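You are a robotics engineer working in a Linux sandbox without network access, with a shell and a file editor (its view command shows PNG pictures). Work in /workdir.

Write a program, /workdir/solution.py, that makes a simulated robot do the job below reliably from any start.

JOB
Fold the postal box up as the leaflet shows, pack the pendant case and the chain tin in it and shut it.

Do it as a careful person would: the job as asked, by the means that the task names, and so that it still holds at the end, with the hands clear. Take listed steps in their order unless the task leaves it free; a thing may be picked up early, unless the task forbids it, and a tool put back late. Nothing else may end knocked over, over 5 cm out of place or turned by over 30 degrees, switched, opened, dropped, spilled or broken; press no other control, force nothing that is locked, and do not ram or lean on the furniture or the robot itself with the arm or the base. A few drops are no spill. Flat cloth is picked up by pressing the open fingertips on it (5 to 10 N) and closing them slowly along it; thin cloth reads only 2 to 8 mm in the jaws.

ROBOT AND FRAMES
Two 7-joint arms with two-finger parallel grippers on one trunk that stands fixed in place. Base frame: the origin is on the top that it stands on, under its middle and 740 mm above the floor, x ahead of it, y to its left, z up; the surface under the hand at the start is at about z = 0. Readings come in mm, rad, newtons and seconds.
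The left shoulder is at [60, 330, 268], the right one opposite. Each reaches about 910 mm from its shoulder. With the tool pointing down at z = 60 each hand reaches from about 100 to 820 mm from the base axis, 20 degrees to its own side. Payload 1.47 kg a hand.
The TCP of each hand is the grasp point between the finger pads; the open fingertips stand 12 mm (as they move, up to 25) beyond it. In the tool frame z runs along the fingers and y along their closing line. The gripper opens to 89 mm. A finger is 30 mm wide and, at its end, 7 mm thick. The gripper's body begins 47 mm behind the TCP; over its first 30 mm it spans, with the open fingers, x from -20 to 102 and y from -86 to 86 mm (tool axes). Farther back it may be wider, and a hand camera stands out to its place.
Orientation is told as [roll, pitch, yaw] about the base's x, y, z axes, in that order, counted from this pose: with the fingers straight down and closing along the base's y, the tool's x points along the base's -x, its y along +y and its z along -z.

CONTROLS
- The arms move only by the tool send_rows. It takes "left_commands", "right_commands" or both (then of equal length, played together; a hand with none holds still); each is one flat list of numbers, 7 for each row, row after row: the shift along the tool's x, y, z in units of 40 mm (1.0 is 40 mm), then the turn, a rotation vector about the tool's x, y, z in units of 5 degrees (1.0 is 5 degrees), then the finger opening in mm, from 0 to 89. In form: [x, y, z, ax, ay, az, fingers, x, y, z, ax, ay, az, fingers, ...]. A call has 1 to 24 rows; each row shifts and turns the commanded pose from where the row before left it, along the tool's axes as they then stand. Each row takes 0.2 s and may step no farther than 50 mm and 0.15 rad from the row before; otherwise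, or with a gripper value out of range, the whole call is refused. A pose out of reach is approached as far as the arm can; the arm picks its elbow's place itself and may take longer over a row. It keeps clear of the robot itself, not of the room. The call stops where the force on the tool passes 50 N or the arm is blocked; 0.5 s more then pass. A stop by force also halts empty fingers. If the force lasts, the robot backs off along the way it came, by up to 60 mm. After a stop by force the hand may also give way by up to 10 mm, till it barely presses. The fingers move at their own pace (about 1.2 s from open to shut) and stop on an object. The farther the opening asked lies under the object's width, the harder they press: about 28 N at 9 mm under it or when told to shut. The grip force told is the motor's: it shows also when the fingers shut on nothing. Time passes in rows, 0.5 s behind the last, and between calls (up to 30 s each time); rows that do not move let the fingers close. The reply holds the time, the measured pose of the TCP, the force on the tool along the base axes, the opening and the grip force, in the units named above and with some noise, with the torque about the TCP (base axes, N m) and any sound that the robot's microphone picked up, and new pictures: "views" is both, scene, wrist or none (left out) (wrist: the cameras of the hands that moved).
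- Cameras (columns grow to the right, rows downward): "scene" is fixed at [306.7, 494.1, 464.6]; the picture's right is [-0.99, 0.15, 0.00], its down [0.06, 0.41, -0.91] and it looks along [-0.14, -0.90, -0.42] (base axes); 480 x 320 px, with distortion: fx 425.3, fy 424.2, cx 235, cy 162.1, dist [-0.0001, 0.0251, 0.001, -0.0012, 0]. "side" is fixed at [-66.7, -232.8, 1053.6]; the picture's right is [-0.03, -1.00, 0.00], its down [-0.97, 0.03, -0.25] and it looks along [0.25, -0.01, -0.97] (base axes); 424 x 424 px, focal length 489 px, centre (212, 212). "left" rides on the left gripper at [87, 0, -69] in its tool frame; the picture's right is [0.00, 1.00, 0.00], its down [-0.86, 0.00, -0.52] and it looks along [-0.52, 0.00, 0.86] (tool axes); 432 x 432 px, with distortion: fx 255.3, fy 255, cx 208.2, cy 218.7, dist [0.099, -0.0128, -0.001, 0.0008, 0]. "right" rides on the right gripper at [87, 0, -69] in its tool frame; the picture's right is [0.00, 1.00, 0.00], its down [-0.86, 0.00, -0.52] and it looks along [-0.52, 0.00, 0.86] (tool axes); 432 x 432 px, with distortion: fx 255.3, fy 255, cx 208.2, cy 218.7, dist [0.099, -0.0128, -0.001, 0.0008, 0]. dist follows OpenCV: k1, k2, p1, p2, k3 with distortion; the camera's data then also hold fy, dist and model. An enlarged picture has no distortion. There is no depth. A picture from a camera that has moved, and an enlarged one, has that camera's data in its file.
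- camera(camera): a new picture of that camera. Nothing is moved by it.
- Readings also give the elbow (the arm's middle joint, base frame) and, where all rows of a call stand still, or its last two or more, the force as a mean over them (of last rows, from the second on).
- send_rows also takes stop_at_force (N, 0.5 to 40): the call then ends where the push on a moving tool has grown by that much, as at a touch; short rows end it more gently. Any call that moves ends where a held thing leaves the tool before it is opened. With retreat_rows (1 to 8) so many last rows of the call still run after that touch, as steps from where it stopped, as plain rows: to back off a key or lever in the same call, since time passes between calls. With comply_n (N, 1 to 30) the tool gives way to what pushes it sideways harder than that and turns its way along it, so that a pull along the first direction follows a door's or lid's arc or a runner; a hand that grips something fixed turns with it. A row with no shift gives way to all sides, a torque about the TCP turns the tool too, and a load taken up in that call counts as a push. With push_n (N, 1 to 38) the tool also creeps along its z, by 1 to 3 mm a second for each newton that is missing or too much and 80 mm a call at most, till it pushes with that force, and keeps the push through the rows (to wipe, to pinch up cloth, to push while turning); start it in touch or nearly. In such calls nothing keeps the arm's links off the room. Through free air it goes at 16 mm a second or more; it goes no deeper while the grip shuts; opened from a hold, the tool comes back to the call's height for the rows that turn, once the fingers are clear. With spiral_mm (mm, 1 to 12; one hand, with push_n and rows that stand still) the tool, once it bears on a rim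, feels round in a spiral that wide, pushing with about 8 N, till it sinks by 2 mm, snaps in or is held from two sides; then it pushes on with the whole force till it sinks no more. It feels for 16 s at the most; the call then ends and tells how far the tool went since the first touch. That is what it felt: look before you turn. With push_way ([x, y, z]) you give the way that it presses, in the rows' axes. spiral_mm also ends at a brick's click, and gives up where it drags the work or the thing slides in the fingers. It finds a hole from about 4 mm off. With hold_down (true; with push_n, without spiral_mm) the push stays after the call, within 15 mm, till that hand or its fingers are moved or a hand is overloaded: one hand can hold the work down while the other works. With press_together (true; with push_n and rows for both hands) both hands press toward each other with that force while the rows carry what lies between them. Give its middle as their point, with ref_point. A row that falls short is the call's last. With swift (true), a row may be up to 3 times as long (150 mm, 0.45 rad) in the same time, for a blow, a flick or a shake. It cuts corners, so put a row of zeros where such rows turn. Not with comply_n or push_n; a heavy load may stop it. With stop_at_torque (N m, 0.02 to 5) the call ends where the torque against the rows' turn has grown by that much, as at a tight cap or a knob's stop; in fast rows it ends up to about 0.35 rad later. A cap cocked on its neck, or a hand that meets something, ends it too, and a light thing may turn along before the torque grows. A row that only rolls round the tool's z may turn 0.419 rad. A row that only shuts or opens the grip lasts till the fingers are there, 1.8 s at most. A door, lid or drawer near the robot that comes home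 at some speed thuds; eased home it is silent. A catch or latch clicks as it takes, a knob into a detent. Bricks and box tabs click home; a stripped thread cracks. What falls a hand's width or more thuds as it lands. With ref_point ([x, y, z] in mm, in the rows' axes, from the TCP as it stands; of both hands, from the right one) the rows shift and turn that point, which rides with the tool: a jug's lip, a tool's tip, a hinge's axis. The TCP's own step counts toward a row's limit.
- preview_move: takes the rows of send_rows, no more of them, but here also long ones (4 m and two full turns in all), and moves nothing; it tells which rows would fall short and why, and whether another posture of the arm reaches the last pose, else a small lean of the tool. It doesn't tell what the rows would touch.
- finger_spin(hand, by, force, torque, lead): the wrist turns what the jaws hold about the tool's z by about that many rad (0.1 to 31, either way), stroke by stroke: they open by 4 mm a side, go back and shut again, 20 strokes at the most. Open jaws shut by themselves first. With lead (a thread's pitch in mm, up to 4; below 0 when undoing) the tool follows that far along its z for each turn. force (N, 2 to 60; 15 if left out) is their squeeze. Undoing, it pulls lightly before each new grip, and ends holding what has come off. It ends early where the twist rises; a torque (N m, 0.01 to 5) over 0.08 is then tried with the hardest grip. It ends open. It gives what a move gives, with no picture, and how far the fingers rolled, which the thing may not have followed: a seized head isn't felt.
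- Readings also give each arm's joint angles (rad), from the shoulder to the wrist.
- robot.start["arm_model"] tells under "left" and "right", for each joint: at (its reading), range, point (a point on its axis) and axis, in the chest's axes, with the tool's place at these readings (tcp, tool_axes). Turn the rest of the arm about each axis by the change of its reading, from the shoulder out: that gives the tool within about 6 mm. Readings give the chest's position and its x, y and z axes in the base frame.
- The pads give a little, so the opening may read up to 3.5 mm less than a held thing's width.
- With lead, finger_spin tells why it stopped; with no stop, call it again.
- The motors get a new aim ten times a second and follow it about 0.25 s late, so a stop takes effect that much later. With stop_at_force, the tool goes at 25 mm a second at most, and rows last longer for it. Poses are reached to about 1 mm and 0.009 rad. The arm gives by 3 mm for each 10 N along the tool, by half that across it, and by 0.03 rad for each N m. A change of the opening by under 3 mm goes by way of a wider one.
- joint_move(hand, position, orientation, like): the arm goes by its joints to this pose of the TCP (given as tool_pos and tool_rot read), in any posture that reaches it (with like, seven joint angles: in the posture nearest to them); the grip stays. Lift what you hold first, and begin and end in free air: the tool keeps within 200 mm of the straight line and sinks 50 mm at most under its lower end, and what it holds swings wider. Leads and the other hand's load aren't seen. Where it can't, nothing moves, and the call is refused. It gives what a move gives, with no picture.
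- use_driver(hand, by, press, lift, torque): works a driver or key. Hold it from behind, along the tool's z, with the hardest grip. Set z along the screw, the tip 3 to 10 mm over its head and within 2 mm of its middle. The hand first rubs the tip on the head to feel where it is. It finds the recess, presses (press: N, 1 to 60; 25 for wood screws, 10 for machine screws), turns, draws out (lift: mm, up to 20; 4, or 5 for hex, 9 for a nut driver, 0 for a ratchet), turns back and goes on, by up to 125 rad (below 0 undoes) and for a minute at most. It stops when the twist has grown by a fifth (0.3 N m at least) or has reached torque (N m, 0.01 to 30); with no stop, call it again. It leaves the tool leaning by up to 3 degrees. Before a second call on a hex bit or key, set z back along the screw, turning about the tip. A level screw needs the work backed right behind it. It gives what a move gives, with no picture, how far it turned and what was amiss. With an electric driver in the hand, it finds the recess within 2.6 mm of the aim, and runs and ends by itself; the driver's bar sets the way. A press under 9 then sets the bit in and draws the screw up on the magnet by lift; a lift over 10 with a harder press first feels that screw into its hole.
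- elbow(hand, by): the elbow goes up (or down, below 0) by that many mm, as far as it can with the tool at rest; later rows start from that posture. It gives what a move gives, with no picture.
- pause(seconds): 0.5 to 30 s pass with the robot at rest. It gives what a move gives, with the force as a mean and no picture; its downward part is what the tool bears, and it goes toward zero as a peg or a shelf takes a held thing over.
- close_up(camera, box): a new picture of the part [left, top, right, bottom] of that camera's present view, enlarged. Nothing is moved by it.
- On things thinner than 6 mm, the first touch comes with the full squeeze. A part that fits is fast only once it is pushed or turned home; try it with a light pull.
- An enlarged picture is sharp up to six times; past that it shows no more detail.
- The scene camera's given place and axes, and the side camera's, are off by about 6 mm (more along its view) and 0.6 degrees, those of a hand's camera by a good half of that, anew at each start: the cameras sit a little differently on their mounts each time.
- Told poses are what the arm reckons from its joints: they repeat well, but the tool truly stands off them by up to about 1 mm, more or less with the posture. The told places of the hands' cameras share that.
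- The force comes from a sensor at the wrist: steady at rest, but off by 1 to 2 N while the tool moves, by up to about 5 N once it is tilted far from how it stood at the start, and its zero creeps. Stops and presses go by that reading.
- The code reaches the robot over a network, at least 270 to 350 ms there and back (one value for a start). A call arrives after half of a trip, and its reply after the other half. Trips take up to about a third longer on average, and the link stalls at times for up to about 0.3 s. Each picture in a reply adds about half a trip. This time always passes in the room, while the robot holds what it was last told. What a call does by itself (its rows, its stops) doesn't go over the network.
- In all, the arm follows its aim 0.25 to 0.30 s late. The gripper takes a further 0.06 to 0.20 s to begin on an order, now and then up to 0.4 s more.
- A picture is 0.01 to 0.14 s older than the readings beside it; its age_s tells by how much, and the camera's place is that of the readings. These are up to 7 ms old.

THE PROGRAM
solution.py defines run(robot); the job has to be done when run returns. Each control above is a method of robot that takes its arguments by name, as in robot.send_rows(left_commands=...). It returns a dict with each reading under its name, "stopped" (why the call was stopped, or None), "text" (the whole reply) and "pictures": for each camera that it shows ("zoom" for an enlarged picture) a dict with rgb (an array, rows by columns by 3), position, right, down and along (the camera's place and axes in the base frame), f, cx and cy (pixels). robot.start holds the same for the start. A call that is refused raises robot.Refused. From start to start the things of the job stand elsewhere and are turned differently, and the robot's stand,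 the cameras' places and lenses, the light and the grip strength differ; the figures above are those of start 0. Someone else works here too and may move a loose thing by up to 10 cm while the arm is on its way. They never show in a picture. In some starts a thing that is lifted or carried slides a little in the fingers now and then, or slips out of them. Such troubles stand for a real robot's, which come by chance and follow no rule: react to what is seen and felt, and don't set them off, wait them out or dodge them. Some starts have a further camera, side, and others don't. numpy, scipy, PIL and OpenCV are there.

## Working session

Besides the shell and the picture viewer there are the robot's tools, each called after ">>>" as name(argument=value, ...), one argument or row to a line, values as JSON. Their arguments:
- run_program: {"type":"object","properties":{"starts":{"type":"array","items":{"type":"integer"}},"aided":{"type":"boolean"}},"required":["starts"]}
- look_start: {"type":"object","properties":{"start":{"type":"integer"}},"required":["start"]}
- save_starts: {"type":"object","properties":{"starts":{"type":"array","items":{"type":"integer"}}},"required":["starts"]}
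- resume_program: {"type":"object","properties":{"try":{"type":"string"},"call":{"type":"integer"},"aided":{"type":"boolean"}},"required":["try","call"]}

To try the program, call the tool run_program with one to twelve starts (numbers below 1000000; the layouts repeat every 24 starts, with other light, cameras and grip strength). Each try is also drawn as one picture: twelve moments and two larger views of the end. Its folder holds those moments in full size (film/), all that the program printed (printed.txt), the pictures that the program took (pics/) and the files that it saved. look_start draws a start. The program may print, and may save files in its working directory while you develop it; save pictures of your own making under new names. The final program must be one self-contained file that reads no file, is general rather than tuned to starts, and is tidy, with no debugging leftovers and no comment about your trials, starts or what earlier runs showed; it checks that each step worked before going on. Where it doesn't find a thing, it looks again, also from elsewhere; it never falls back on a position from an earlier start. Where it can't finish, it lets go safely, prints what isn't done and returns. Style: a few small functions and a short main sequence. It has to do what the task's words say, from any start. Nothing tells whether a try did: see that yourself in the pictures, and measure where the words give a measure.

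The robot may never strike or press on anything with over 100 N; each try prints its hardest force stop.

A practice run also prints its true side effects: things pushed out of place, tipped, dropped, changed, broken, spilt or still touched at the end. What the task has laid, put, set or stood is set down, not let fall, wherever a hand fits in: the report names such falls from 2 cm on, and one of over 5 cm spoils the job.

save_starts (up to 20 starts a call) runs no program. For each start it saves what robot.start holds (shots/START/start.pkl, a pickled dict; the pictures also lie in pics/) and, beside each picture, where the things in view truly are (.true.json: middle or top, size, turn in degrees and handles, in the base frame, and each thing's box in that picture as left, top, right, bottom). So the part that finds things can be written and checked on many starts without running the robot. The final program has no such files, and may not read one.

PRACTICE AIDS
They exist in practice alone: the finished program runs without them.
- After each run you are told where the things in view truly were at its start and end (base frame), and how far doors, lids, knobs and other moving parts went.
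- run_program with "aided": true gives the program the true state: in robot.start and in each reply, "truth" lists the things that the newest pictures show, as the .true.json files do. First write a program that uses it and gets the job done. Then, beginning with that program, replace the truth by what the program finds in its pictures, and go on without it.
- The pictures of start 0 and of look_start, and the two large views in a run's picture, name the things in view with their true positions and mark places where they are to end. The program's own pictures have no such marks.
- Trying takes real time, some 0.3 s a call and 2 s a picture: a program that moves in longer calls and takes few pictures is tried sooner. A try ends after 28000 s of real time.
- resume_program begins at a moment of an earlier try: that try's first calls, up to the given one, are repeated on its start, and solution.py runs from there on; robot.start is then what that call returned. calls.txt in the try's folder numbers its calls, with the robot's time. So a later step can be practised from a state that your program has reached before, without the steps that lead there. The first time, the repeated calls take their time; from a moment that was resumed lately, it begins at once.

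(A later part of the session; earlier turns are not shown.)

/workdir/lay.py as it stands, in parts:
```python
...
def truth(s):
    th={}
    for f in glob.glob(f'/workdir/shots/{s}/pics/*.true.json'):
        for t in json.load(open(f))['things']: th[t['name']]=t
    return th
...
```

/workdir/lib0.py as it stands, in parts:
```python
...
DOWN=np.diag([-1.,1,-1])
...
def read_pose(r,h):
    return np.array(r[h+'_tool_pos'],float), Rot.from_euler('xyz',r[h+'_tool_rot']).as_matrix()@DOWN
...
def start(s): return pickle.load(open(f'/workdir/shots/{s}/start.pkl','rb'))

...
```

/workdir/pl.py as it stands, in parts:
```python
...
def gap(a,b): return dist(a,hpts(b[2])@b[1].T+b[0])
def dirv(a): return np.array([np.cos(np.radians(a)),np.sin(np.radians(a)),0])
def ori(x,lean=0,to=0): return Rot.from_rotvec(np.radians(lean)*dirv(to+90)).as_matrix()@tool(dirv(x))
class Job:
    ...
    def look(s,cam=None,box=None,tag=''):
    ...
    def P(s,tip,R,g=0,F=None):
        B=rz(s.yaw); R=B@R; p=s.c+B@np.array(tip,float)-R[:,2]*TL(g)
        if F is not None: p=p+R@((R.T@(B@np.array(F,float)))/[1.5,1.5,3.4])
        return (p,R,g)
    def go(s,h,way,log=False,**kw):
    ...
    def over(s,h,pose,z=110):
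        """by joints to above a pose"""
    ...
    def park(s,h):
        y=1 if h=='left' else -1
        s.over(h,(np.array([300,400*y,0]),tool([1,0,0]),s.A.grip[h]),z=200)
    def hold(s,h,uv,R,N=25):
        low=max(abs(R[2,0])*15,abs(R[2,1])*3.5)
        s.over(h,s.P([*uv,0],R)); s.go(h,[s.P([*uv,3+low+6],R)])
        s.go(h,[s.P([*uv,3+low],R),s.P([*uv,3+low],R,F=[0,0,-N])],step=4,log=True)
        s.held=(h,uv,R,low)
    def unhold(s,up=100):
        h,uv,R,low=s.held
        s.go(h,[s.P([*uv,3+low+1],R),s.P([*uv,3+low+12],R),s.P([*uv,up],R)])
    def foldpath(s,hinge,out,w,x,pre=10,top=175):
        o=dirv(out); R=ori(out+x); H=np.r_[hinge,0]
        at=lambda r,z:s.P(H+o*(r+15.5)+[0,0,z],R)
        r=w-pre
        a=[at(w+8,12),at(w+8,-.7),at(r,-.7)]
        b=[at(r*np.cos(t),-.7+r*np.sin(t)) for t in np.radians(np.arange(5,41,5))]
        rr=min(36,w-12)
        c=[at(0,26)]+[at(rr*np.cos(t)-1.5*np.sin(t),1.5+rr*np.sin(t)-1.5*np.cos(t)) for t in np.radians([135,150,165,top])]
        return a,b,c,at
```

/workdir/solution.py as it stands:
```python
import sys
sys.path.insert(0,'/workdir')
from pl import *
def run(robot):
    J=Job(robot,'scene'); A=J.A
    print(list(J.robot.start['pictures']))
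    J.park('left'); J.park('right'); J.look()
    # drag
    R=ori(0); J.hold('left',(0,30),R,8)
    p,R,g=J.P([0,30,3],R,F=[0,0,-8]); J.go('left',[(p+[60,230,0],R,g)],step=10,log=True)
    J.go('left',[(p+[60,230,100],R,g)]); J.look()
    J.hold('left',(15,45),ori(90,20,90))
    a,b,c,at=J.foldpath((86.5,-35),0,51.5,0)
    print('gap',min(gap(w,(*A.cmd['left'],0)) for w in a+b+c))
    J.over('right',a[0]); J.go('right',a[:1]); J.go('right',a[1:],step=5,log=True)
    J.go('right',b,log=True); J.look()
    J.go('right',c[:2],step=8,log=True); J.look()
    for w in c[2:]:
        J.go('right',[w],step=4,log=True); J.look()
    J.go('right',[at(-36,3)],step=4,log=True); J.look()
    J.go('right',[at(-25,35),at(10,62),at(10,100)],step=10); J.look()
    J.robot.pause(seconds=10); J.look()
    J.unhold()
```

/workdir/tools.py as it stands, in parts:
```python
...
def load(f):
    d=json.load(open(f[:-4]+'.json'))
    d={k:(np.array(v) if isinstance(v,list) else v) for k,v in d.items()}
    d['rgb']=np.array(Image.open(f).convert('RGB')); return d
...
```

>>> run_program(
  starts=[19],
  aided=true,
)

```text
start 19: the program ran to its end; ended at 73 s after 35 calls; force stops 0; side effects: none; picture: runs/015_start19/film.png
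truly, at the start (base frame, mm): postal box middle [247.0, -236.0, 2.0], turned 24.0 degrees; pendant case middle [55.0, -698.0, 19.0], turned -161.0 degrees; postal box inside top [247.0, -235.0, 3.0], turned 24.0 degrees; chain tin middle [25.0, -609.0, 18.0], turned -161.0 degrees; postal box right back ear middle [311.0, -103.0, 2.0], turned to 0.0 degrees (shut 90.0, open 0.0); postal box right side middle [350.0, -192.0, 2.0], turned to -0.0 degrees (shut 90.0, open 0.0); postal box right lid wing middle [263.0, -20.0, 2.0], turned to 0.0 degrees (shut 90.0, open 0.0); order board middle [40.0, -654.0, 5.0], turned -161.0 degrees; postal box right front ear middle [389.0, -281.0, 2.0], turned to -0.0 degrees (shut 90.0, open 0.0); postal box back wall middle [209.0, -147.0, 2.0], turned to -0.0 degrees (shut 90.0, open 0.0); postal box lid middle [172.0, -63.0, 2.0], turned to 0.0 degrees (shut 90.0, open 0.0); postal box leaflet middle [561.0, -379.0, 133.0], turned -98.0 degrees; postal box lid flap middle [137.0, 17.0, 2.0], turned to 0.0 degrees (shut 90.0, open 0.0); postal box front wall middle [286.0, -326.0, 2.0], turned to -0.0 degrees (shut 90.0, open 0.0); postal box wall top middle [298.0, -352.0, 2.0], turned to -0.0 degrees (shut 90.0, open 0.0); polishing cloth middle [336.0, 296.0, 17.0], its own corners [[271.0, 356.0, 12.0], [249.0, 283.0, 10.0], [399.0, 276.0, 1.0], [387.0, 393.0, 1.0]], 25% lying open
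truly, at the end (base frame, mm): postal box middle [286.0, -118.0, 2.0], turned 24.0 degrees; pendant case middle [55.0, -698.0, 19.0], turned -161.0 degrees; postal box inside top [285.0, -116.0, 3.0], turned 24.0 degrees; postal box right side middle [389.0, -73.0, 2.0], turned to 0.1 degrees (shut 90.0, open 0.0); postal box back wall middle [247.0, -28.0, 2.0], turned to 0.0 degrees (shut 90.0, open 0.0); postal box right front ear middle [428.0, -162.0, 2.0], turned to -0.0 degrees (shut 90.0, open 0.0); postal box right back ear middle [350.0, 16.0, 2.0], turned to 0.2 degrees (shut 90.0, open 0.0); postal box front wall middle [325.0, -207.0, 2.0], turned to 0.0 degrees (shut 90.0, open 0.0); postal box left back ear middle [145.0, -74.0, 2.0], turned to 0.2 degrees (shut 90.0, open 0.0); postal box left side middle [183.0, -162.0, 2.0], turned to 0.2 degrees (shut 90.0, open 0.0); postal box lid middle [210.0, 56.0, 2.0], turned to -0.0 degrees (shut 90.0, open 0.0); postal box wall top middle [336.0, -233.0, 2.0], turned to 0.0 degrees (shut 90.0, open 0.0); postal box right lid wing middle [302.0, 99.0, 2.0], turned to 0.2 degrees (shut 90.0, open 0.0); postal box inner wall middle [348.0, -259.0, 2.0], turned to 0.0 degrees (shut 90.0, open 0.0); postal box left lid wing middle [116.0, 18.0, 2.0], turned to 0.1 degrees (shut 90.0, open 0.0); postal box left front ear middle [222.0, -252.0, 2.0], turned to -0.0 degrees (shut 90.0, open 0.0)
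truly, parts that move: postal box right back ear turns from 90 (shut) to 0 (open) degrees: 0 at the start, 0 to 0.2 on the way, 0.2 at the end; postal box right side turns from 90 (shut) to 0 (open) degrees: -0 at the start, -0 to 2.2 on the way, 0.1 at the end; postal box right lid wing turns from 90 (shut) to 0 (open) degrees: 0 at the start, 0 to 0.2 on the way, 0.2 at the end; postal box right front ear turns from 90 (shut) to 0 (open) degrees: -0 at the start, -0 to -0 on the way, -0 at the end; postal box back wall turns from 90 (shut) to 0 (open) degrees: -0 at the start, -0 to 0.1 on the way, 0 at the end; postal box lid turns from 90 (shut) to 0 (open) degrees: 0 at the start, -0.1 to 0 on the way, -0 at the end; postal box lid flap turns from 90 (shut) to 0 (open) degrees: 0 at the start, 0 to 0 on the way, 0 at the end; postal box front wall turns from 90 (shut) to 0 (open) degrees: -0 at the start, -0 to -0 on the way, 0 at the end
['scene', 'right', 'left', 'side']
  [3]  [ 247.4 -236.4] 23.5 tilt 0 
#7 t17 l tip[ 0.2 29.4  2.6] F[0.1 1.8 5.1] g0.0  
#8 t22 l tip[146.1 216.6   2.7] F[-1.6 -1.9  5.5] g0.0  
  [10]  [ 289.3 -116.9] 25.3 tilt 0 
#14 t33 l tip[15.3 44.7  7.5] F[-1.   2.  15.4] g0.0  
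gap 11.266508658842127
#18 t43 l tip[13.4 44.8  7.4] F[-3.1  2.3 15.3] g0.0 r tip[149.3 -36.9   1.8] F[ 8.3 -2.8  0.2] g0.0  
#19 t45 l tip[12.6 44.7  7.5] F[-4.7  2.1 15.5] g0.0 r tip[133.6 -35.1  26.2] F[-0.3  0.3 -0.1] g0.0  
  [20]  [ 285.  -118.4] 23.7 tilt 0 
#21 t48 l tip[16.1 44.7  7.5] F[-4.5  1.5 15.2] g0.0 r tip[ 82.  -32.5  28.5] F[-0.3 -0.3  0.1] g0.0  
  [22]  [ 285.3 -118.4] 23.6 tilt 0 
#23 t50 l tip[15.8 44.8  7.5] F[-4.2  1.5 15.1] g0.0 r tip[ 75.7 -32.8  21.1] F[-0.5 -0.1 -0.1] g0.0  
  [24]  [ 285.3 -118.4] 23.6 tilt 0 
#25 t52 l tip[15.8 44.8  7.5] F[-4.2  1.5 14.9] g0.0 r tip[ 72.7 -32.8  13. ] F[0.1 0.1 0.4] g0.0  
  [26]  [ 285.3 -118.4] 23.6 tilt 0 
#27 t54 l tip[15.9 44.8  7.5] F[-4.   1.4 15.1] g0.0 r tip[ 71.6 -33.3   6.9] F[-0.2 -0.   0.2] g0.0  
  [28]  [ 285.3 -118.4] 23.6 tilt 0 
#29 t56 l tip[15.9 44.5  7.5] F[-4.1  1.3 14.8] g0.0 r tip[ 66.3 -35.3   3.3] F[ 0.1 -0.   0.3] g0.0  
  [30]  [ 285.5 -118.4] 23.6 tilt 0 
  [32]  [ 285.6 -118.4] 23.4 tilt 0 
  [34]  [ 285.8 -118.4] 23.5 tilt 0
```

```bash
cd /workdir; python3 -c "
import lay
for s in range(24):
    t=lay.truth(s)
    o=[(n,v.get('centre'),v.get('size')) for n,v in t.items() if not n.startswith('postal box') and n not in('order board','chain tin','pendant case')]
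    if o: print(s,o)
"; cat runs/012*/solution.py 2>/dev/null | head -50; ls runs/012*
```

```text
10 [('polishing cloth', [336.0, 796.0, 17.0], None)]
19 [('polishing cloth', [336.0, 296.0, 17.0], None)]
import sys,os
sys.path.insert(0,'/workdir')
from lib0 import *
from rec import Rec
def run(robot):
    robot=Rec(robot)
    A=Arms(robot)
    c=np.array([231.5,139,0.]); B=rz(-20.1)
    def side(u,z,tilt=0,v=0,s=1):
        t=np.radians(tilt); R=B@tool([s,0,0],[-s*np.sin(t),0,-np.cos(t)])
        return c+B@[u,v,z]+15.5*R[:,0]-24.6*R[:,2],R
    def st(tag):
        r=robot.camera(camera='right'); a=angles(r).get('right side',np.nan); F=-B.T@A.r['right_force']; t=np.radians(a)
        print(tag,'ang',a,'T %.1f N %.1f'%(-F[0]*np.sin(t)+F[2]*np.cos(t),-F[0]*np.cos(t)-F[2]*np.sin(t)),things(r)['postal box']['centre'],things(r)['postal box']['tilt'],A.r['left_force'],A.r.get('sounds',''))
    A.go(left=[(c+B@[-30,40,200],None,0)],right=[(c+B@[170,-100,200],None,0)],log=False)
    jgo(A,'left',*side(0,100,15,-10,-1))
    jgo(A,'right',*side(160,100))
    A.go(left=[side(0,20,15,-10,-1)],right=[side(150,10)],log=False)
    A.go(left=[side(0,3+8-7,15,-10,-1)],right=[side(143,-.3)],step=3)
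    A.go(right=[side(130,0)],step=2)
    r=51.5-8
    arc=lambda a:side(86.5+r*np.cos(np.radians(a)),r*np.sin(np.radians(a)))
    for a in (5,10,15,20,25,30,40):
        A.go(right=[arc(a)],step=3,log=False); st(a)
    A.go(right=[side(150,35)],step=5,log=False); st('free')
    A.go(right=[side(150,2)],step=10,log=False)
    for a in (45,70,90,110,130):
        t=np.radians(a); h=25
        u=86.5+(51.5*np.cos(t) if a<90 else (h-1.5)/np.tan(t))+1.5
        A.go(right=([side(134,3),side(128,12)] if a==45 else [])+[side(u,h if a>45 else 20)],step=4,log=False); st(a)
        A.go(right=[side(140,h if a>70 else 3)],step=8,log=False); st('free')
    robot.pause(seconds=20); st('later')
    peek(robot)
calls.txt
film
film.png
pics
printed.txt
rec.ix
rec.pkl
solution.py
```

View /workdir/runs/015_start19/film.png

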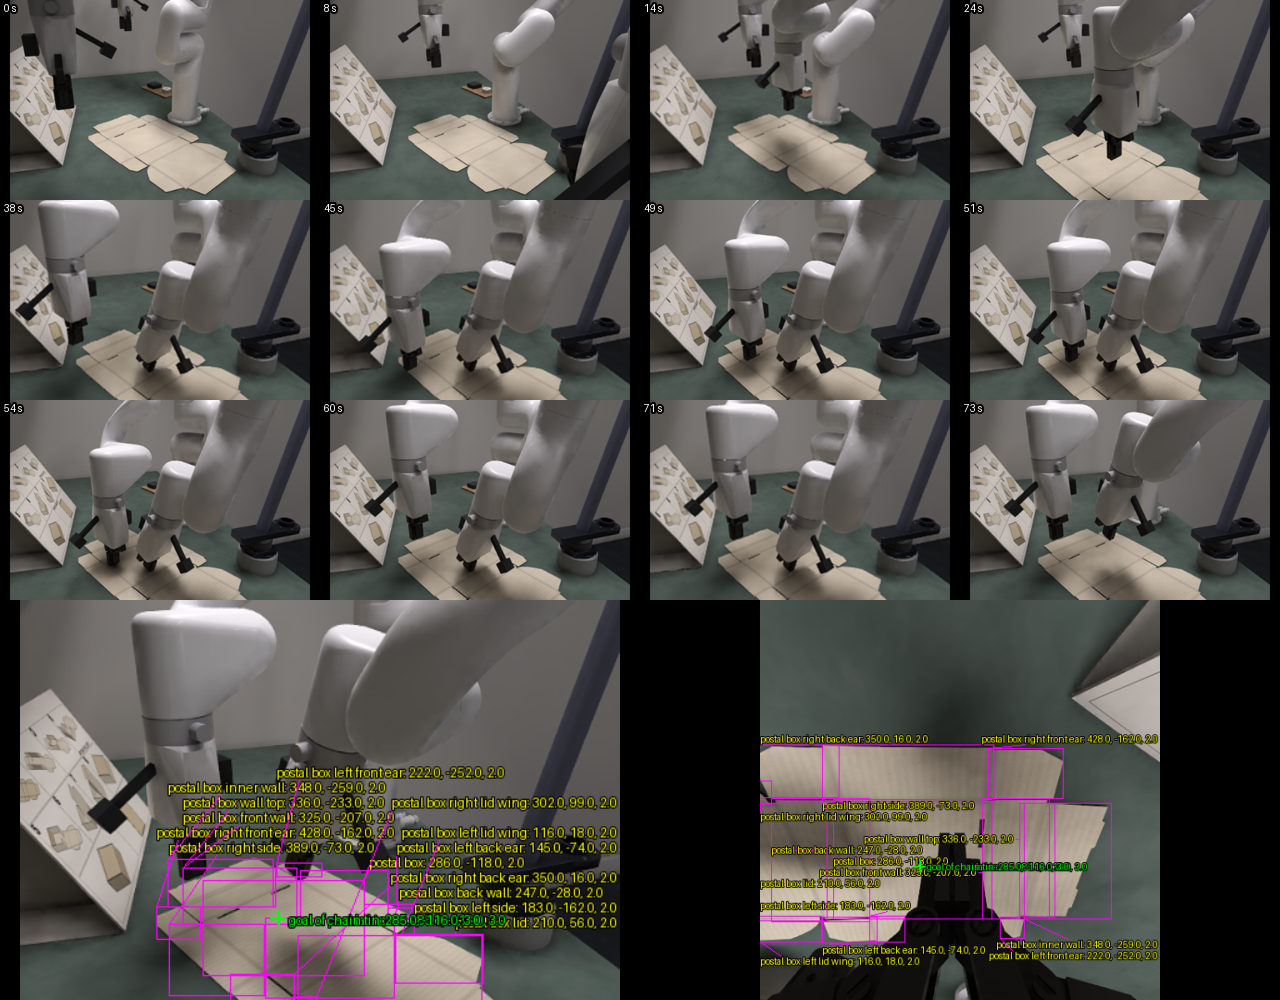

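```bash
cd /workdir; python3 - <<'E'
s=open('pl.py').read()
s=s.replace("        s.held=(h,uv,R,low)","""        for k in range(2):
            f=s.A.r[h+'_force'][2]
            if f>N*.85: break
            p,Rr,g=s.A.cmd[h]; s.go(h,[(p+Rr@((Rr.T@[0,0,f-N])/[1.3,1.3,2.6]),Rr,g)],step=4,log=True)
        s.held=(h,uv,R,low)""")
s=s.replace("a=[at(w+8,12),at(w+8,-.7),at(r,-.7)]","a=[at(w+8,12),at(w+8,-3),at(r,-3)]")
open('pl.py','w').write(s)
s=open('solution.py').read()
s=s.replace("J.hold('left',(0,30),R,8)","J.hold('left',(0,30),R,8,False)").replace("J.go('right',a[1:],step=5,log=True)\n    J.go('right',b,log=True); J.look()","J.go('right',a[1:2],step=5,log=True); J.go('right',a[2:],step=5,log=True)\n    for i in (0,2,4,6): J.go('right',b[i:i+2],log=True)\n    J.look()")
open('solution.py','w').write(s)
s=open('pl.py').read()
s=s.replace("def hold(s,h,uv,R,N=25):","def hold(s,h,uv,R,N=25,fix=True):").replace("for k in range(2):\n            f=","for k in range(2*fix):\n            f=")
open('pl.py','w').write(s)
E
sed -n 12,16p runs/015*/calls.txt | cut -c1-150
```

```text
12 28.9 s joint_move
13 30.7 s send_rows
14 32.6 s send_rows
15 35.3 s send_rows
16 38.2 s joint_move
```

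>>> resume_program(
  try="runs/015_start19",
  call=14,
  aided=true,
)

```text
start 19: the program crashed; ended at 33 s after 0 calls; force stops 0; side effects: post box is still touched; picture: runs/016_start19/film.png
truly, at the start (base frame, mm): postal box middle [247.0, -236.0, 2.0], turned 24.0 degrees; pendant case middle [55.0, -698.0, 19.0], turned -161.0 degrees; postal box inside top [247.0, -235.0, 3.0], turned 24.0 degrees; chain tin middle [25.0, -609.0, 18.0], turned -161.0 degrees; postal box right back ear middle [311.0, -103.0, 2.0], turned to 0.0 degrees (shut 90.0, open 0.0); postal box right side middle [350.0, -192.0, 2.0], turned to -0.0 degrees (shut 90.0, open 0.0); postal box right lid wing middle [263.0, -20.0, 2.0], turned to 0.0 degrees (shut 90.0, open 0.0); order board middle [40.0, -654.0, 5.0], turned -161.0 degrees; postal box right front ear middle [389.0, -281.0, 2.0], turned to -0.0 degrees (shut 90.0, open 0.0); postal box back wall middle [209.0, -147.0, 2.0], turned to -0.0 degrees (shut 90.0, open 0.0); postal box lid middle [172.0, -63.0, 2.0], turned to 0.0 degrees (shut 90.0, open 0.0); postal box leaflet middle [561.0, -379.0, 133.0], turned -98.0 degrees; postal box lid flap middle [137.0, 17.0, 2.0], turned to 0.0 degrees (shut 90.0, open 0.0); postal box front wall middle [286.0, -326.0, 2.0], turned to -0.0 degrees (shut 90.0, open 0.0); postal box wall top middle [298.0, -352.0, 2.0], turned to -0.0 degrees (shut 90.0, open 0.0); polishing cloth middle [336.0, 296.0, 17.0], its own corners [[271.0, 356.0, 12.0], [249.0, 283.0, 10.0], [399.0, 276.0, 1.0], [387.0, 393.0, 1.0]], 25% lying open
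truly, at the end (base frame, mm): postal box middle [289.0, -117.0, 2.0], turned 25.0 degrees; pendant case middle [55.0, -698.0, 19.0], turned -161.0 degrees; postal box inside top [289.0, -115.0, 3.0], turned 25.0 degrees; postal box back wall middle [248.0, -29.0, 2.0], turned to 0.1 degrees (shut 90.0, open 0.0); postal box right back ear middle [349.0, 19.0, 2.0], turned to 0.1 degrees (shut 90.0, open 0.0); postal box right side middle [391.0, -69.0, 2.0], turned to 0.2 degrees (shut 90.0, open 0.0); postal box left back ear middle [147.0, -77.0, 2.0], turned to 0.2 degrees (shut 90.0, open 0.0); postal box lid middle [208.0, 54.0, 2.0], turned to 0.0 degrees (shut 90.0, open 0.0); postal box left side middle [188.0, -165.0, 2.0], turned to 0.2 degrees (shut 90.0, open 0.0); postal box front wall middle [331.0, -205.0, 2.0], turned to 0.0 degrees (shut 90.0, open 0.0); postal box right lid wing middle [298.0, 101.0, 2.0], turned to 0.2 degrees (shut 90.0, open 0.0); postal box right front ear middle [432.0, -157.0, 2.0], turned to -0.0 degrees (shut 90.0, open 0.0); postal box wall top middle [343.0, -231.0, 2.0], turned to 0.0 degrees (shut 90.0, open 0.0); postal box left lid wing middle [115.0, 14.0, 2.0], turned to 0.1 degrees (shut 90.0, open 0.0); postal box left front ear middle [230.0, -253.0, 2.0], turned to -0.0 degrees (shut 90.0, open 0.0); postal box inner wall middle [355.0, -256.0, 2.0], turned to 0.0 degrees (shut 90.0, open 0.0)
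truly, parts that move: postal box right back ear turns from 90 (shut) to 0 (open) degrees: 0 at the start, 0 to 0.1 on the way, 0.1 at the end; postal box right side turns from 90 (shut) to 0 (open) degrees: -0 at the start, -0 to 0.2 on the way, 0.2 at the end; postal box right lid wing turns from 90 (shut) to 0 (open) degrees: 0 at the start, 0 to 0.2 on the way, 0.2 at the end; postal box right front ear turns from 90 (shut) to 0 (open) degrees: -0 at the start, -0 to -0 on the way, -0 at the end; postal box back wall turns from 90 (shut) to 0 (open) degrees: -0 at the start, -0 to 0.1 on the way, 0.1 at the end; postal box lid turns from 90 (shut) to 0 (open) degrees: 0 at the start, 0 to 0 on the way, 0 at the end; postal box lid flap turns from 90 (shut) to 0 (open) degrees: 0 at the start, 0 to 0 on the way, 0 at the end; postal box front wall turns from 90 (shut) to 0 (open) degrees: -0 at the start, -0 to -0 on the way, 0 at the end
Traceback (most recent call last):
  File "solution.py", line 5, in run
    J=Job(robot,'scene'); A=J.A
  File "/workdir/pl.py", line 23, in __init__
    s.robot=Rec(robot); s.A=Arms(s.robot); s.cam=cam
            ~~~^^^^^^^
  File "/workdir/rec.py", line 20, in __init__
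    else: raise RuntimeError('no record')
          ^^^^^^^^^^^^^^^^^^^^^^^^^^^^^^^
RuntimeError: no record
```

```bash
cd /workdir; cat > rec.py <<'E'
"""dev only: records a try's replies, and replays them so a resumed try rebuilds the program's state.
   /workdir/resume.txt holds '<run number> <call>' for the next resumed try."""
import pickle,glob,os,sys,io,numpy as np
def _read(f):
    out=[]
    with open(f,'rb') as fh:
        while True:
            try: out.append(pickle.load(fh))
            except EOFError: return out
class Rec:
    def __init__(s,robot):
        s._r=robot; s.Refused=robot.Refused; s.start=robot.start; s._old=[]; s._n=0
        s._f=open('rec.pkl','wb'); s._out=sys.stdout
        if robot.start.get('t',1)!=0:
            run,call=map(int,open('/workdir/resume.txt').read().split())
            old=_read(glob.glob(f'/workdir/runs/{run:03d}_*/rec.pkl')[0])[:call+1]; s.start=old[0][2]; s._old=old[1:]
            a,b=robot.start,old[-1][2]
            print('resume check',a.get('t'),b.get('t'),[np.round(np.subtract(a[k],b[k]),1).tolist() for k in ('left_tool_pos','right_tool_pos') if k in a and k in b])
            sys.stdout=io.StringIO()
        s._save('start',{},s.start)
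    def _save(s,name,kw,r):
        pickle.dump((name,kw,r),s._f); s._f.flush()
    def __getattr__(s,name):
        def call(**kw):
            s._n+=1
            if s._old:
                n,k,r=s._old.pop(0)
                if n!=name: sys.stdout=s._out; raise RuntimeError(f'replay differs at {s._n}: {n} vs {name}')
                if not s._old: sys.stdout=s._out
            else:
                try: r=getattr(s._r,name)(**kw)
                except s._r.Refused as e: r=str(e)
            s._save(name,kw,r)
            if isinstance(r,str): raise s.Refused(r)
            return r
        return call
E
echo 15 14 > resume.txt
```

```text
(no output)
```

>>> resume_program(
  try="runs/015_start19",
  call=14,
  aided=true,
)

```text
start 19: the program crashed; ended at 33 s after 0 calls; force stops 0; side effects: post box is still touched; picture: runs/017_start19/film.png
truly, at the start (base frame, mm): postal box middle [247.0, -236.0, 2.0], turned 24.0 degrees; pendant case middle [55.0, -698.0, 19.0], turned -161.0 degrees; postal box inside top [247.0, -235.0, 3.0], turned 24.0 degrees; chain tin middle [25.0, -609.0, 18.0], turned -161.0 degrees; postal box right back ear middle [311.0, -103.0, 2.0], turned to 0.0 degrees (shut 90.0, open 0.0); postal box right side middle [350.0, -192.0, 2.0], turned to -0.0 degrees (shut 90.0, open 0.0); postal box right lid wing middle [263.0, -20.0, 2.0], turned to 0.0 degrees (shut 90.0, open 0.0); order board middle [40.0, -654.0, 5.0], turned -161.0 degrees; postal box right front ear middle [389.0, -281.0, 2.0], turned to -0.0 degrees (shut 90.0, open 0.0); postal box back wall middle [209.0, -147.0, 2.0], turned to -0.0 degrees (shut 90.0, open 0.0); postal box lid middle [172.0, -63.0, 2.0], turned to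 0.0 degrees (shut 90.0, open 0.0); postal box leaflet middle [561.0, -379.0, 133.0], turned -98.0 degrees; postal box lid flap middle [137.0, 17.0, 2.0], turned to 0.0 degrees (shut 90.0, open 0.0); postal box front wall middle [286.0, -326.0, 2.0], turned to -0.0 degrees (shut 90.0, open 0.0); postal box wall top middle [298.0, -352.0, 2.0], turned to -0.0 degrees (shut 90.0, open 0.0); polishing cloth middle [336.0, 296.0, 17.0], its own corners [[271.0, 356.0, 12.0], [249.0, 283.0, 10.0], [399.0, 276.0, 1.0], [387.0, 393.0, 1.0]], 25% lying open
truly, at the end (base frame, mm): postal box middle [289.0, -117.0, 2.0], turned 25.0 degrees; pendant case middle [55.0, -698.0, 19.0], turned -161.0 degrees; postal box inside top [289.0, -115.0, 3.0], turned 25.0 degrees; postal box back wall middle [248.0, -29.0, 2.0], turned to 0.1 degrees (shut 90.0, open 0.0); postal box right back ear middle [349.0, 19.0, 2.0], turned to 0.1 degrees (shut 90.0, open 0.0); postal box right side middle [391.0, -69.0, 2.0], turned to 0.2 degrees (shut 90.0, open 0.0); postal box left back ear middle [147.0, -77.0, 2.0], turned to 0.2 degrees (shut 90.0, open 0.0); postal box lid middle [208.0, 54.0, 2.0], turned to 0.0 degrees (shut 90.0, open 0.0); postal box left side middle [188.0, -165.0, 2.0], turned to 0.2 degrees (shut 90.0, open 0.0); postal box front wall middle [331.0, -205.0, 2.0], turned to 0.0 degrees (shut 90.0, open 0.0); postal box right lid wing middle [298.0, 101.0, 2.0], turned to 0.2 degrees (shut 90.0, open 0.0); postal box right front ear middle [432.0, -157.0, 2.0], turned to -0.0 degrees (shut 90.0, open 0.0); postal box wall top middle [343.0, -231.0, 2.0], turned to 0.0 degrees (shut 90.0, open 0.0); postal box left lid wing middle [115.0, 14.0, 2.0], turned to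 0.1 degrees (shut 90.0, open 0.0); postal box left front ear middle [230.0, -253.0, 2.0], turned to -0.0 degrees (shut 90.0, open 0.0); postal box inner wall middle [355.0, -256.0, 2.0], turned to 0.0 degrees (shut 90.0, open 0.0)
truly, parts that move: postal box right back ear turns from 90 (shut) to 0 (open) degrees: 0 at the start, 0 to 0.1 on the way, 0.1 at the end; postal box right side turns from 90 (shut) to 0 (open) degrees: -0 at the start, -0 to 0.2 on the way, 0.2 at the end; postal box right lid wing turns from 90 (shut) to 0 (open) degrees: 0 at the start, 0 to 0.2 on the way, 0.2 at the end; postal box right front ear turns from 90 (shut) to 0 (open) degrees: -0 at the start, -0 to -0 on the way, -0 at the end; postal box back wall turns from 90 (shut) to 0 (open) degrees: -0 at the start, -0 to 0.1 on the way, 0.1 at the end; postal box lid turns from 90 (shut) to 0 (open) degrees: 0 at the start, 0 to 0 on the way, 0 at the end; postal box lid flap turns from 90 (shut) to 0 (open) degrees: 0 at the start, 0 to 0 on the way, 0 at the end; postal box front wall turns from 90 (shut) to 0 (open) degrees: -0 at the start, -0 to -0 on the way, 0 at the end
resume check 32.6 32.6 [[-0.2, 0.1, 0.2], [0.1, 0.1, 0.0]]
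#14 t33 l tip[15.3 44.7  7.5] F[-1.   2.  15.4] g0.0  
Traceback (most recent call last):
  File "solution.py", line 12, in run
    J.hold('left',(15,45),ori(90,20,90))
    ~~~~~~^^^^^^^^^^^^^^^^^^^^^^^^^^^^^^
  File "/workdir/pl.py", line 72, in hold
    p,Rr,g=s.A.cmd[h]; s.go(h,[(p+Rr@((Rr.T@[0,0,f-N])/[1.3,1.3,2.6]),Rr,g)],step=4,log=True)
    ^^^^^^
ValueError: not enough values to unpack (expected 3, got 2)
```

```bash
cd /workdir; sed -i 's/p,Rr,g=s.A.cmd\[h\]; s.go/p,Rr=s.A.cmd[h]; g=0; s.go/' pl.py
cat > dry.py <<'E'
"""dev: runs solution.py on a kinematic stand-in (no physics). usage: dry.py START [resume]"""
import sys,os,copy,runpy,glob
sys.path.insert(0,'/workdir')
from pl import *
from rec import _read
import lay
class Fake:
    class Refused(Exception): pass
    def __init__(s,st,res):
        s.start=start(st); s.truth=list(lay.truth(st).values())
        if res:
            run,call=map(int,open('/workdir/resume.txt').read().split())
            old=_read(glob.glob(f'/workdir/runs/{run:03d}_*/rec.pkl')[0])[:call+1]
            s.start=dict(s.start)
            for n,k,r in old:
                if isinstance(r,dict):
                    s.start.update(r)
                    if r.get('truth'): s.truth=r['truth']
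        s.r=dict(s.start); s.p={h:(*read_pose(s.r,h),s.r[h+'_opening']) for h in('left','right')}; s.n=0
    def out(s):
        r=dict(s.r); r['stopped']=None; r['truth']=s.truth; r['t']=r['t']+1; s.n+=1
        for h,(p,R,g) in s.p.items():
            r[h+'_tool_pos']=p; r[h+'_tool_rot']=Rot.from_matrix(R@DOWN.T).as_euler('xyz'); r[h+'_opening']=g; r[h+'_force']=np.array([0,0,25.])
        s.r=r; return r
    def chk(s):
        if np.linalg.norm(s.p['left'][0]-s.p['right'][0])<300:
            d=gap(s.p['left'],s.p['right'])
            if d<8 and getattr(s,'w',-1)!=s.n: print('!! hands',round(d,1),'call',s.n+1,file=sys.stderr); s.w=s.n
    def send_rows(s,left_commands=None,right_commands=None,**kw):
        rows={h:np.reshape(c,(-1,7)) for h,c in(('left',left_commands),('right',right_commands)) if c}
        for i in range(len(list(rows.values())[0])):
            for h,c in rows.items():
                w=c[i]; p,R,g=s.p[h]; assert len(c)<=24 and np.linalg.norm(w[:3])*40<=50 and np.radians(np.linalg.norm(w[3:6])*5)<=.15 and 0<=w[6]<=89
                s.p[h]=(p+R@w[:3]*40,R@Rot.from_rotvec(np.radians(w[3:6]*5)).as_matrix(),w[6])
            s.chk()
        return s.out()
    def joint_move(s,hand,position,orientation,like=None):
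        s.p[hand]=(np.array(position),Rot.from_euler('xyz',orientation).as_matrix()@DOWN,s.p[hand][2]); s.chk()
        if like: s.r[hand+'_joint angles']=np.array(like)
        return s.out()
    def __getattr__(s,n): return lambda **kw:s.out()
os.makedirs('/tmp/dry',exist_ok=True); os.chdir('/tmp/dry')
f=Fake(int(sys.argv[1]),len(sys.argv)>2)
runpy.run_path('/workdir/solution.py')['run'](f); print('dry ok',f.n,file=sys.stderr)
E
python3 dry.py 19 r >/dev/null
```

```text
dry ok 26
```

>>> resume_program(
  try="runs/015_start19",
  call=14,
  aided=true,
)

```text
start 19: the program ran to its end; ended at 77 s after 26 calls; force stops 0; side effects: none; picture: runs/018_start19/film.png
truly, at the start (base frame, mm): postal box middle [247.0, -236.0, 2.0], turned 24.0 degrees; pendant case middle [55.0, -698.0, 19.0], turned -161.0 degrees; postal box inside top [247.0, -235.0, 3.0], turned 24.0 degrees; chain tin middle [25.0, -609.0, 18.0], turned -161.0 degrees; postal box right back ear middle [311.0, -103.0, 2.0], turned to 0.0 degrees (shut 90.0, open 0.0); postal box right side middle [350.0, -192.0, 2.0], turned to -0.0 degrees (shut 90.0, open 0.0); postal box right lid wing middle [263.0, -20.0, 2.0], turned to 0.0 degrees (shut 90.0, open 0.0); order board middle [40.0, -654.0, 5.0], turned -161.0 degrees; postal box right front ear middle [389.0, -281.0, 2.0], turned to -0.0 degrees (shut 90.0, open 0.0); postal box back wall middle [209.0, -147.0, 2.0], turned to -0.0 degrees (shut 90.0, open 0.0); postal box lid middle [172.0, -63.0, 2.0], turned to 0.0 degrees (shut 90.0, open 0.0); postal box leaflet middle [561.0, -379.0, 133.0], turned -98.0 degrees; postal box lid flap middle [137.0, 17.0, 2.0], turned to 0.0 degrees (shut 90.0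, open 0.0); postal box front wall middle [286.0, -326.0, 2.0], turned to -0.0 degrees (shut 90.0, open 0.0); postal box wall top middle [298.0, -352.0, 2.0], turned to -0.0 degrees (shut 90.0, open 0.0); polishing cloth middle [336.0, 296.0, 17.0], its own corners [[271.0, 356.0, 12.0], [249.0, 283.0, 10.0], [399.0, 276.0, 1.0], [387.0, 393.0, 1.0]], 25% lying open
truly, at the end (base frame, mm): postal box middle [285.0, -118.0, 2.0], turned 23.0 degrees; pendant case middle [55.0, -698.0, 19.0], turned -161.0 degrees; postal box inside top [284.0, -117.0, 3.0], turned 23.0 degrees; postal box right side middle [387.0, -74.0, 9.0], turned to 15.7 degrees (shut 90.0, open 0.0); postal box back wall middle [247.0, -29.0, 2.0], turned to 0.1 degrees (shut 90.0, open 0.0); postal box right front ear middle [425.0, -164.0, 8.0], turned to -0.0 degrees (shut 90.0, open 0.0); postal box right back ear middle [349.0, 14.0, 9.0], turned to 0.1 degrees (shut 90.0, open 0.0); postal box front wall middle [323.0, -208.0, 2.0], turned to 0.2 degrees (shut 90.0, open 0.0); postal box left back ear middle [144.0, -73.0, 2.0], turned to 0.2 degrees (shut 90.0, open 0.0); postal box lid middle [211.0, 56.0, 2.0], turned to -0.1 degrees (shut 90.0, open 0.0); postal box left side middle [182.0, -162.0, 2.0], turned to 0.3 degrees (shut 90.0, open 0.0); postal box wall top middle [335.0, -234.0, 2.0], turned to -0.0 degrees (shut 90.0, open 0.0); postal box right lid wing middle [303.0, 99.0, 2.0], turned to 0.2 degrees (shut 90.0, open 0.0); postal box inner wall middle [346.0, -260.0, 2.0], turned to 0.0 degrees (shut 90.0, open 0.0); postal box left lid wing middle [116.0, 19.0, 2.0], turned to 0.1 degrees (shut 90.0, open 0.0); postal box left front ear middle [220.0, -252.0, 2.0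], turned to -0.0 degrees (shut 90.0, open 0.0)
truly, parts that move: postal box right back ear turns from 90 (shut) to 0 (open) degrees: 0 at the start, 0 to 0.2 on the way, 0.1 at the end; postal box right side turns from 90 (shut) to 0 (open) degrees: -0 at the start, -0 to 32.8 on the way, 15.7 at the end; postal box right lid wing turns from 90 (shut) to 0 (open) degrees: 0 at the start, 0 to 0.2 on the way, 0.2 at the end; postal box right front ear turns from 90 (shut) to 0 (open) degrees: -0 at the start, -0 to -0 on the way, -0 at the end; postal box back wall turns from 90 (shut) to 0 (open) degrees: -0 at the start, -0 to 0.3 on the way, 0.1 at the end; postal box lid turns from 90 (shut) to 0 (open) degrees: 0 at the start, -0.3 to 0 on the way, -0.1 at the end; postal box lid flap turns from 90 (shut) to 0 (open) degrees: 0 at the start, 0 to 0 on the way, 0 at the end; postal box front wall turns from 90 (shut) to 0 (open) degrees: -0 at the start, -0 to 0.3 on the way, 0.2 at the end
resume check 32.6 32.6 [[-0.2, 0.1, 0.2], [0.1, 0.1, 0.0]]
#14 t33 l tip[15.3 44.7  7.5] F[-1.   2.  15.4] g0.0  
#15 t35 l tip[15.2 44.7  7.7] F[-1.5  3.4 23. ] g0.0  
gap 12.453193476724977
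#19 t43 l tip[15.3 44.7  7.7] F[-1.5  3.2 22.9] g0.0 r tip[161.8 -35.3  -0.2] F[-3.4  0.1  7.1] g0.0  
#20 t44 l tip[14.2 44.5  7.5] F[-2.9  3.2 22.4] g0.0 r tip[150.2 -36.8   0.2] F[ 9.7 -2.7  0.9] g0.0  
#21 t46 l tip[13.6 44.5  7.5] F[-3.5  2.8 22.8] g0.0 r tip[148.3 -37.7   8.5] F[ 9.6 -3.5 -0.6] g0.0  
#22 t47 l tip[13.3 44.3  7.5] F[-4.   2.9 22.8] g0.0 r tip[146.5 -37.6  14.9] F[ 9.5 -3.6 -0.8] g0.0  
#23 t48 l tip[13.1 44.3  7.5] F[-4.5  2.9 22.5] g0.0 r tip[143.2 -37.1  22.4] F[ 9.4 -3.   0.2] g0.0  
#24 t49 l tip[12.9 44.2  7.5] F[-4.4  3.1 22.7] g0.0 r tip[139.6 -37.1  28.7] F[ 9.4 -2.7  1.7] g0.0  
  [25]  [ 286.  -118.2] 23.9 tilt 0 rs=33
#26 t52 l tip[14.6 44.7  7.3] F[-5.9  3.4 23.1] g0.0 r tip[ 80.4 -33.5  28.4] F[0.2 0.1 0.1] g0.0  
  [27]  [ 284.2 -118.6] 23.3 tilt 0 rs=16
#28 t54 l tip[16.  44.4  7.4] F[-5.7  2.8 22.5] g0.0 r tip[ 76.7 -32.9  21. ] F[0.3 0.1 0.1] g0.0  
  [29]  [ 284.5 -118.6] 23.4 tilt 0 rs=16
#30 t56 l tip[16.  44.3  7.4] F[-5.6  2.7 22.5] g0.0 r tip[ 73.2 -33.1  12.1] F[ 0.4 -0.1 -0.2] g0.0  
  [31]  [ 284.6 -118.8] 23.3 tilt 0 rs=16
#32 t58 l tip[16.  44.5  7.5] F[-5.2  2.6 22.5] g0.0 r tip[ 72.6 -32.1   6.7] F[-0.1  0.3  0.2] g0.0  
  [33]  [ 284.6 -118.8] 23.3 tilt 0 rs=16
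#34 t60 l tip[15.9 44.8  7.4] F[-5.1  3.  22.7] g0.0 r tip[ 65.8 -35.1   3.5] F[0.2 0.4 0.3] g0.0  
  [35]  [ 284.7 -118.8] 23.2 tilt 0 rs=16
  [37]  [ 284.8 -118.8] 23.1 tilt 0 rs=16
  [39]  [ 285.2 -118.8] 23.1 tilt 0 rs=16
```

```bash
cd /workdir; python3 - <<'E'
s=open('pl.py').read()
s=s[:s.index("    def foldpath")]+'''    def foldpath(s,hinge,out,w,x,pre=10,top=175):
        o=dirv(out); R=ori(out+x); H=np.r_[hinge,0]
        at=lambda r,z:s.P(H+o*(r+15.5)+[0,0,z],R)
        r=w-pre
        a=[at(w+8,12),at(w+8,-3),at(r,-3)]
        b=[at(r*np.cos(t),-.7+r*np.sin(t)) for t in np.radians(np.arange(5,41,5))]
        b2=[at(w+6,b[-1][0][2]-24.6-4),at(w+6,3),at(w-5,3),at(w-10,12),at(w-19,21),at(w-32,25),at(0,26)]
        rr=min(36,w-12)
        c=[at(rr*np.cos(t)-1.5*np.sin(t),1.5+rr*np.sin(t)-1.5*np.cos(t)) for t in np.radians([135,150,165,top])]
        return a,b,b2,c,at
    def flat(s,h,hinge,out,w,x,probe=False,deep=3):
        a,b,b2,c,at=s.foldpath(hinge,out,w,x)
        s.over(h,a[0]); s.go(h,a[:1]); s.go(h,a[1:],step=5,log=True)
        s.go(h,b,log=True); s.go(h,b2+c[:1],step=6,log=True)
        if probe:
            s.look()
            for p in c[1:]: s.go(h,[p],step=4,log=True); s.look()
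        else: s.go(h,c[1:],step=4)
        s.go(h,[at(-min(36,w-12),deep)],step=4,log=True)
        if probe: s.look()
        s.go(h,[at(-25,30),at(0,45),at(20,62),at(20,110)],step=12)
    def ear(s,h,su,sv,top=150,probe=False,z=16):
        R=ori(90*sv); H=np.array([86.5*su,68.3*sv,z]); way=[]
        for a in np.radians(np.r_[0:top+1:15]):
            e=np.array([-su*np.sin(a),sv*np.cos(a),0]); n=np.array([-su*np.cos(a),-sv*np.sin(a),0])
            way.append(s.P(H+38*e-(1.5+13*abs(n[0])+15.5*abs(n[1]))*n,R))
        st=H+[su*32,sv*38,0]
        s.over(h,s.P(st,R)); s.go(h,[s.P(st,R)])
        if probe:
            for i in range(0,len(way),3): s.go(h,way[i:i+3],step=6,log=True); s.look()
        else: s.go(h,way,step=6,log=True)
        s.go(h,way[-2:4:-1],step=12); p,R,g=way[5]; s.go(h,[(p+[0,0,80],R,g)])
    def shift(s,h,uv,x,c,yaw,z=22):
        R=ori(x); s.over(h,s.P([*uv,0],R,45)); s.go(h,[s.P([*uv,z],R,45)])
        s.go(h,[s.P([*uv,z],R,0)],log=True)
        c0,y0=s.c,s.yaw; way=[]
        for k in np.linspace(0,1,9)[1:]:
            s.c,s.yaw=c0+k*(np.r_[c,0]-c0),y0+k*(yaw-y0); way.append(s.P([*uv,z+.5],R,0))
        s.go(h,way,step=12,turn=.06,log=True); s.go(h,[(None,None,45)]); s.go(h,[s.P([*uv,100],R,45)])
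'''
open('pl.py','w').write(s)
s=open('solution.py').read()
s=s[:s.index("    a,b,c,at=")]+'''    J.flat('right',(86.5,-35),0,51.5,0,probe=True); J.look(); J.robot.pause(seconds=10); J.look()
    J.unhold(); J.park('left')
    J.shift('right',(86.5,0),-90,(300,-40),15); J.look()
    J.hold('left',(-15,45),ori(90,20,90))
    J.flat('right',(-86.5,-35),180,51.5,0); J.look()
    J.ear('right',1,-1,probe=True); J.look()
    J.ear('right',-1,-1,top=165); J.look()
    J.unhold(); J.park('left'); J.look()
'''
open('solution.py','w').write(s)
E
echo 18 15 > resume.txt; python3 dry.py 19 r >/dev/null
```

```text
Traceback (most recent call last):
  File "/workdir/dry.py", line 44, in <module>
    runpy.run_path('/workdir/solution.py')['run'](f); print('dry ok',f.n,file=sys.stderr)
    ~~~~~~~~~~~~~~~~~~~~~~~~~~~~~~~~~~~~~~~~~~~~~^^^
  File "/workdir/solution.py", line 16, in run
    J.hold('left',(-15,45),ori(90,20,90))
    ~~~~~~^^^^^^^^^^^^^^^^^^^^^^^^^^^^^^^
  File "/workdir/pl.py", line 67, in hold
    s.over(h,s.P([*uv,0],R)); s.go(h,[s.P([*uv,3+low+6],R)])
    ~~~~~~^^^^^^^^^^^^^^^^^^
  File "/workdir/pl.py", line 59, in over
    s.A.r=s.robot.joint_move(hand=h,position=[float(x) for x in np.r_[p[:2],z+25]],orientation=[float(x) for x in Rot.from_matrix(R@DOWN.T).as_euler('xyz')],like=[float(x) for x in q])
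                                                                                                                                                                                     ^
TypeError: 'NoneType' object is not iterable
```

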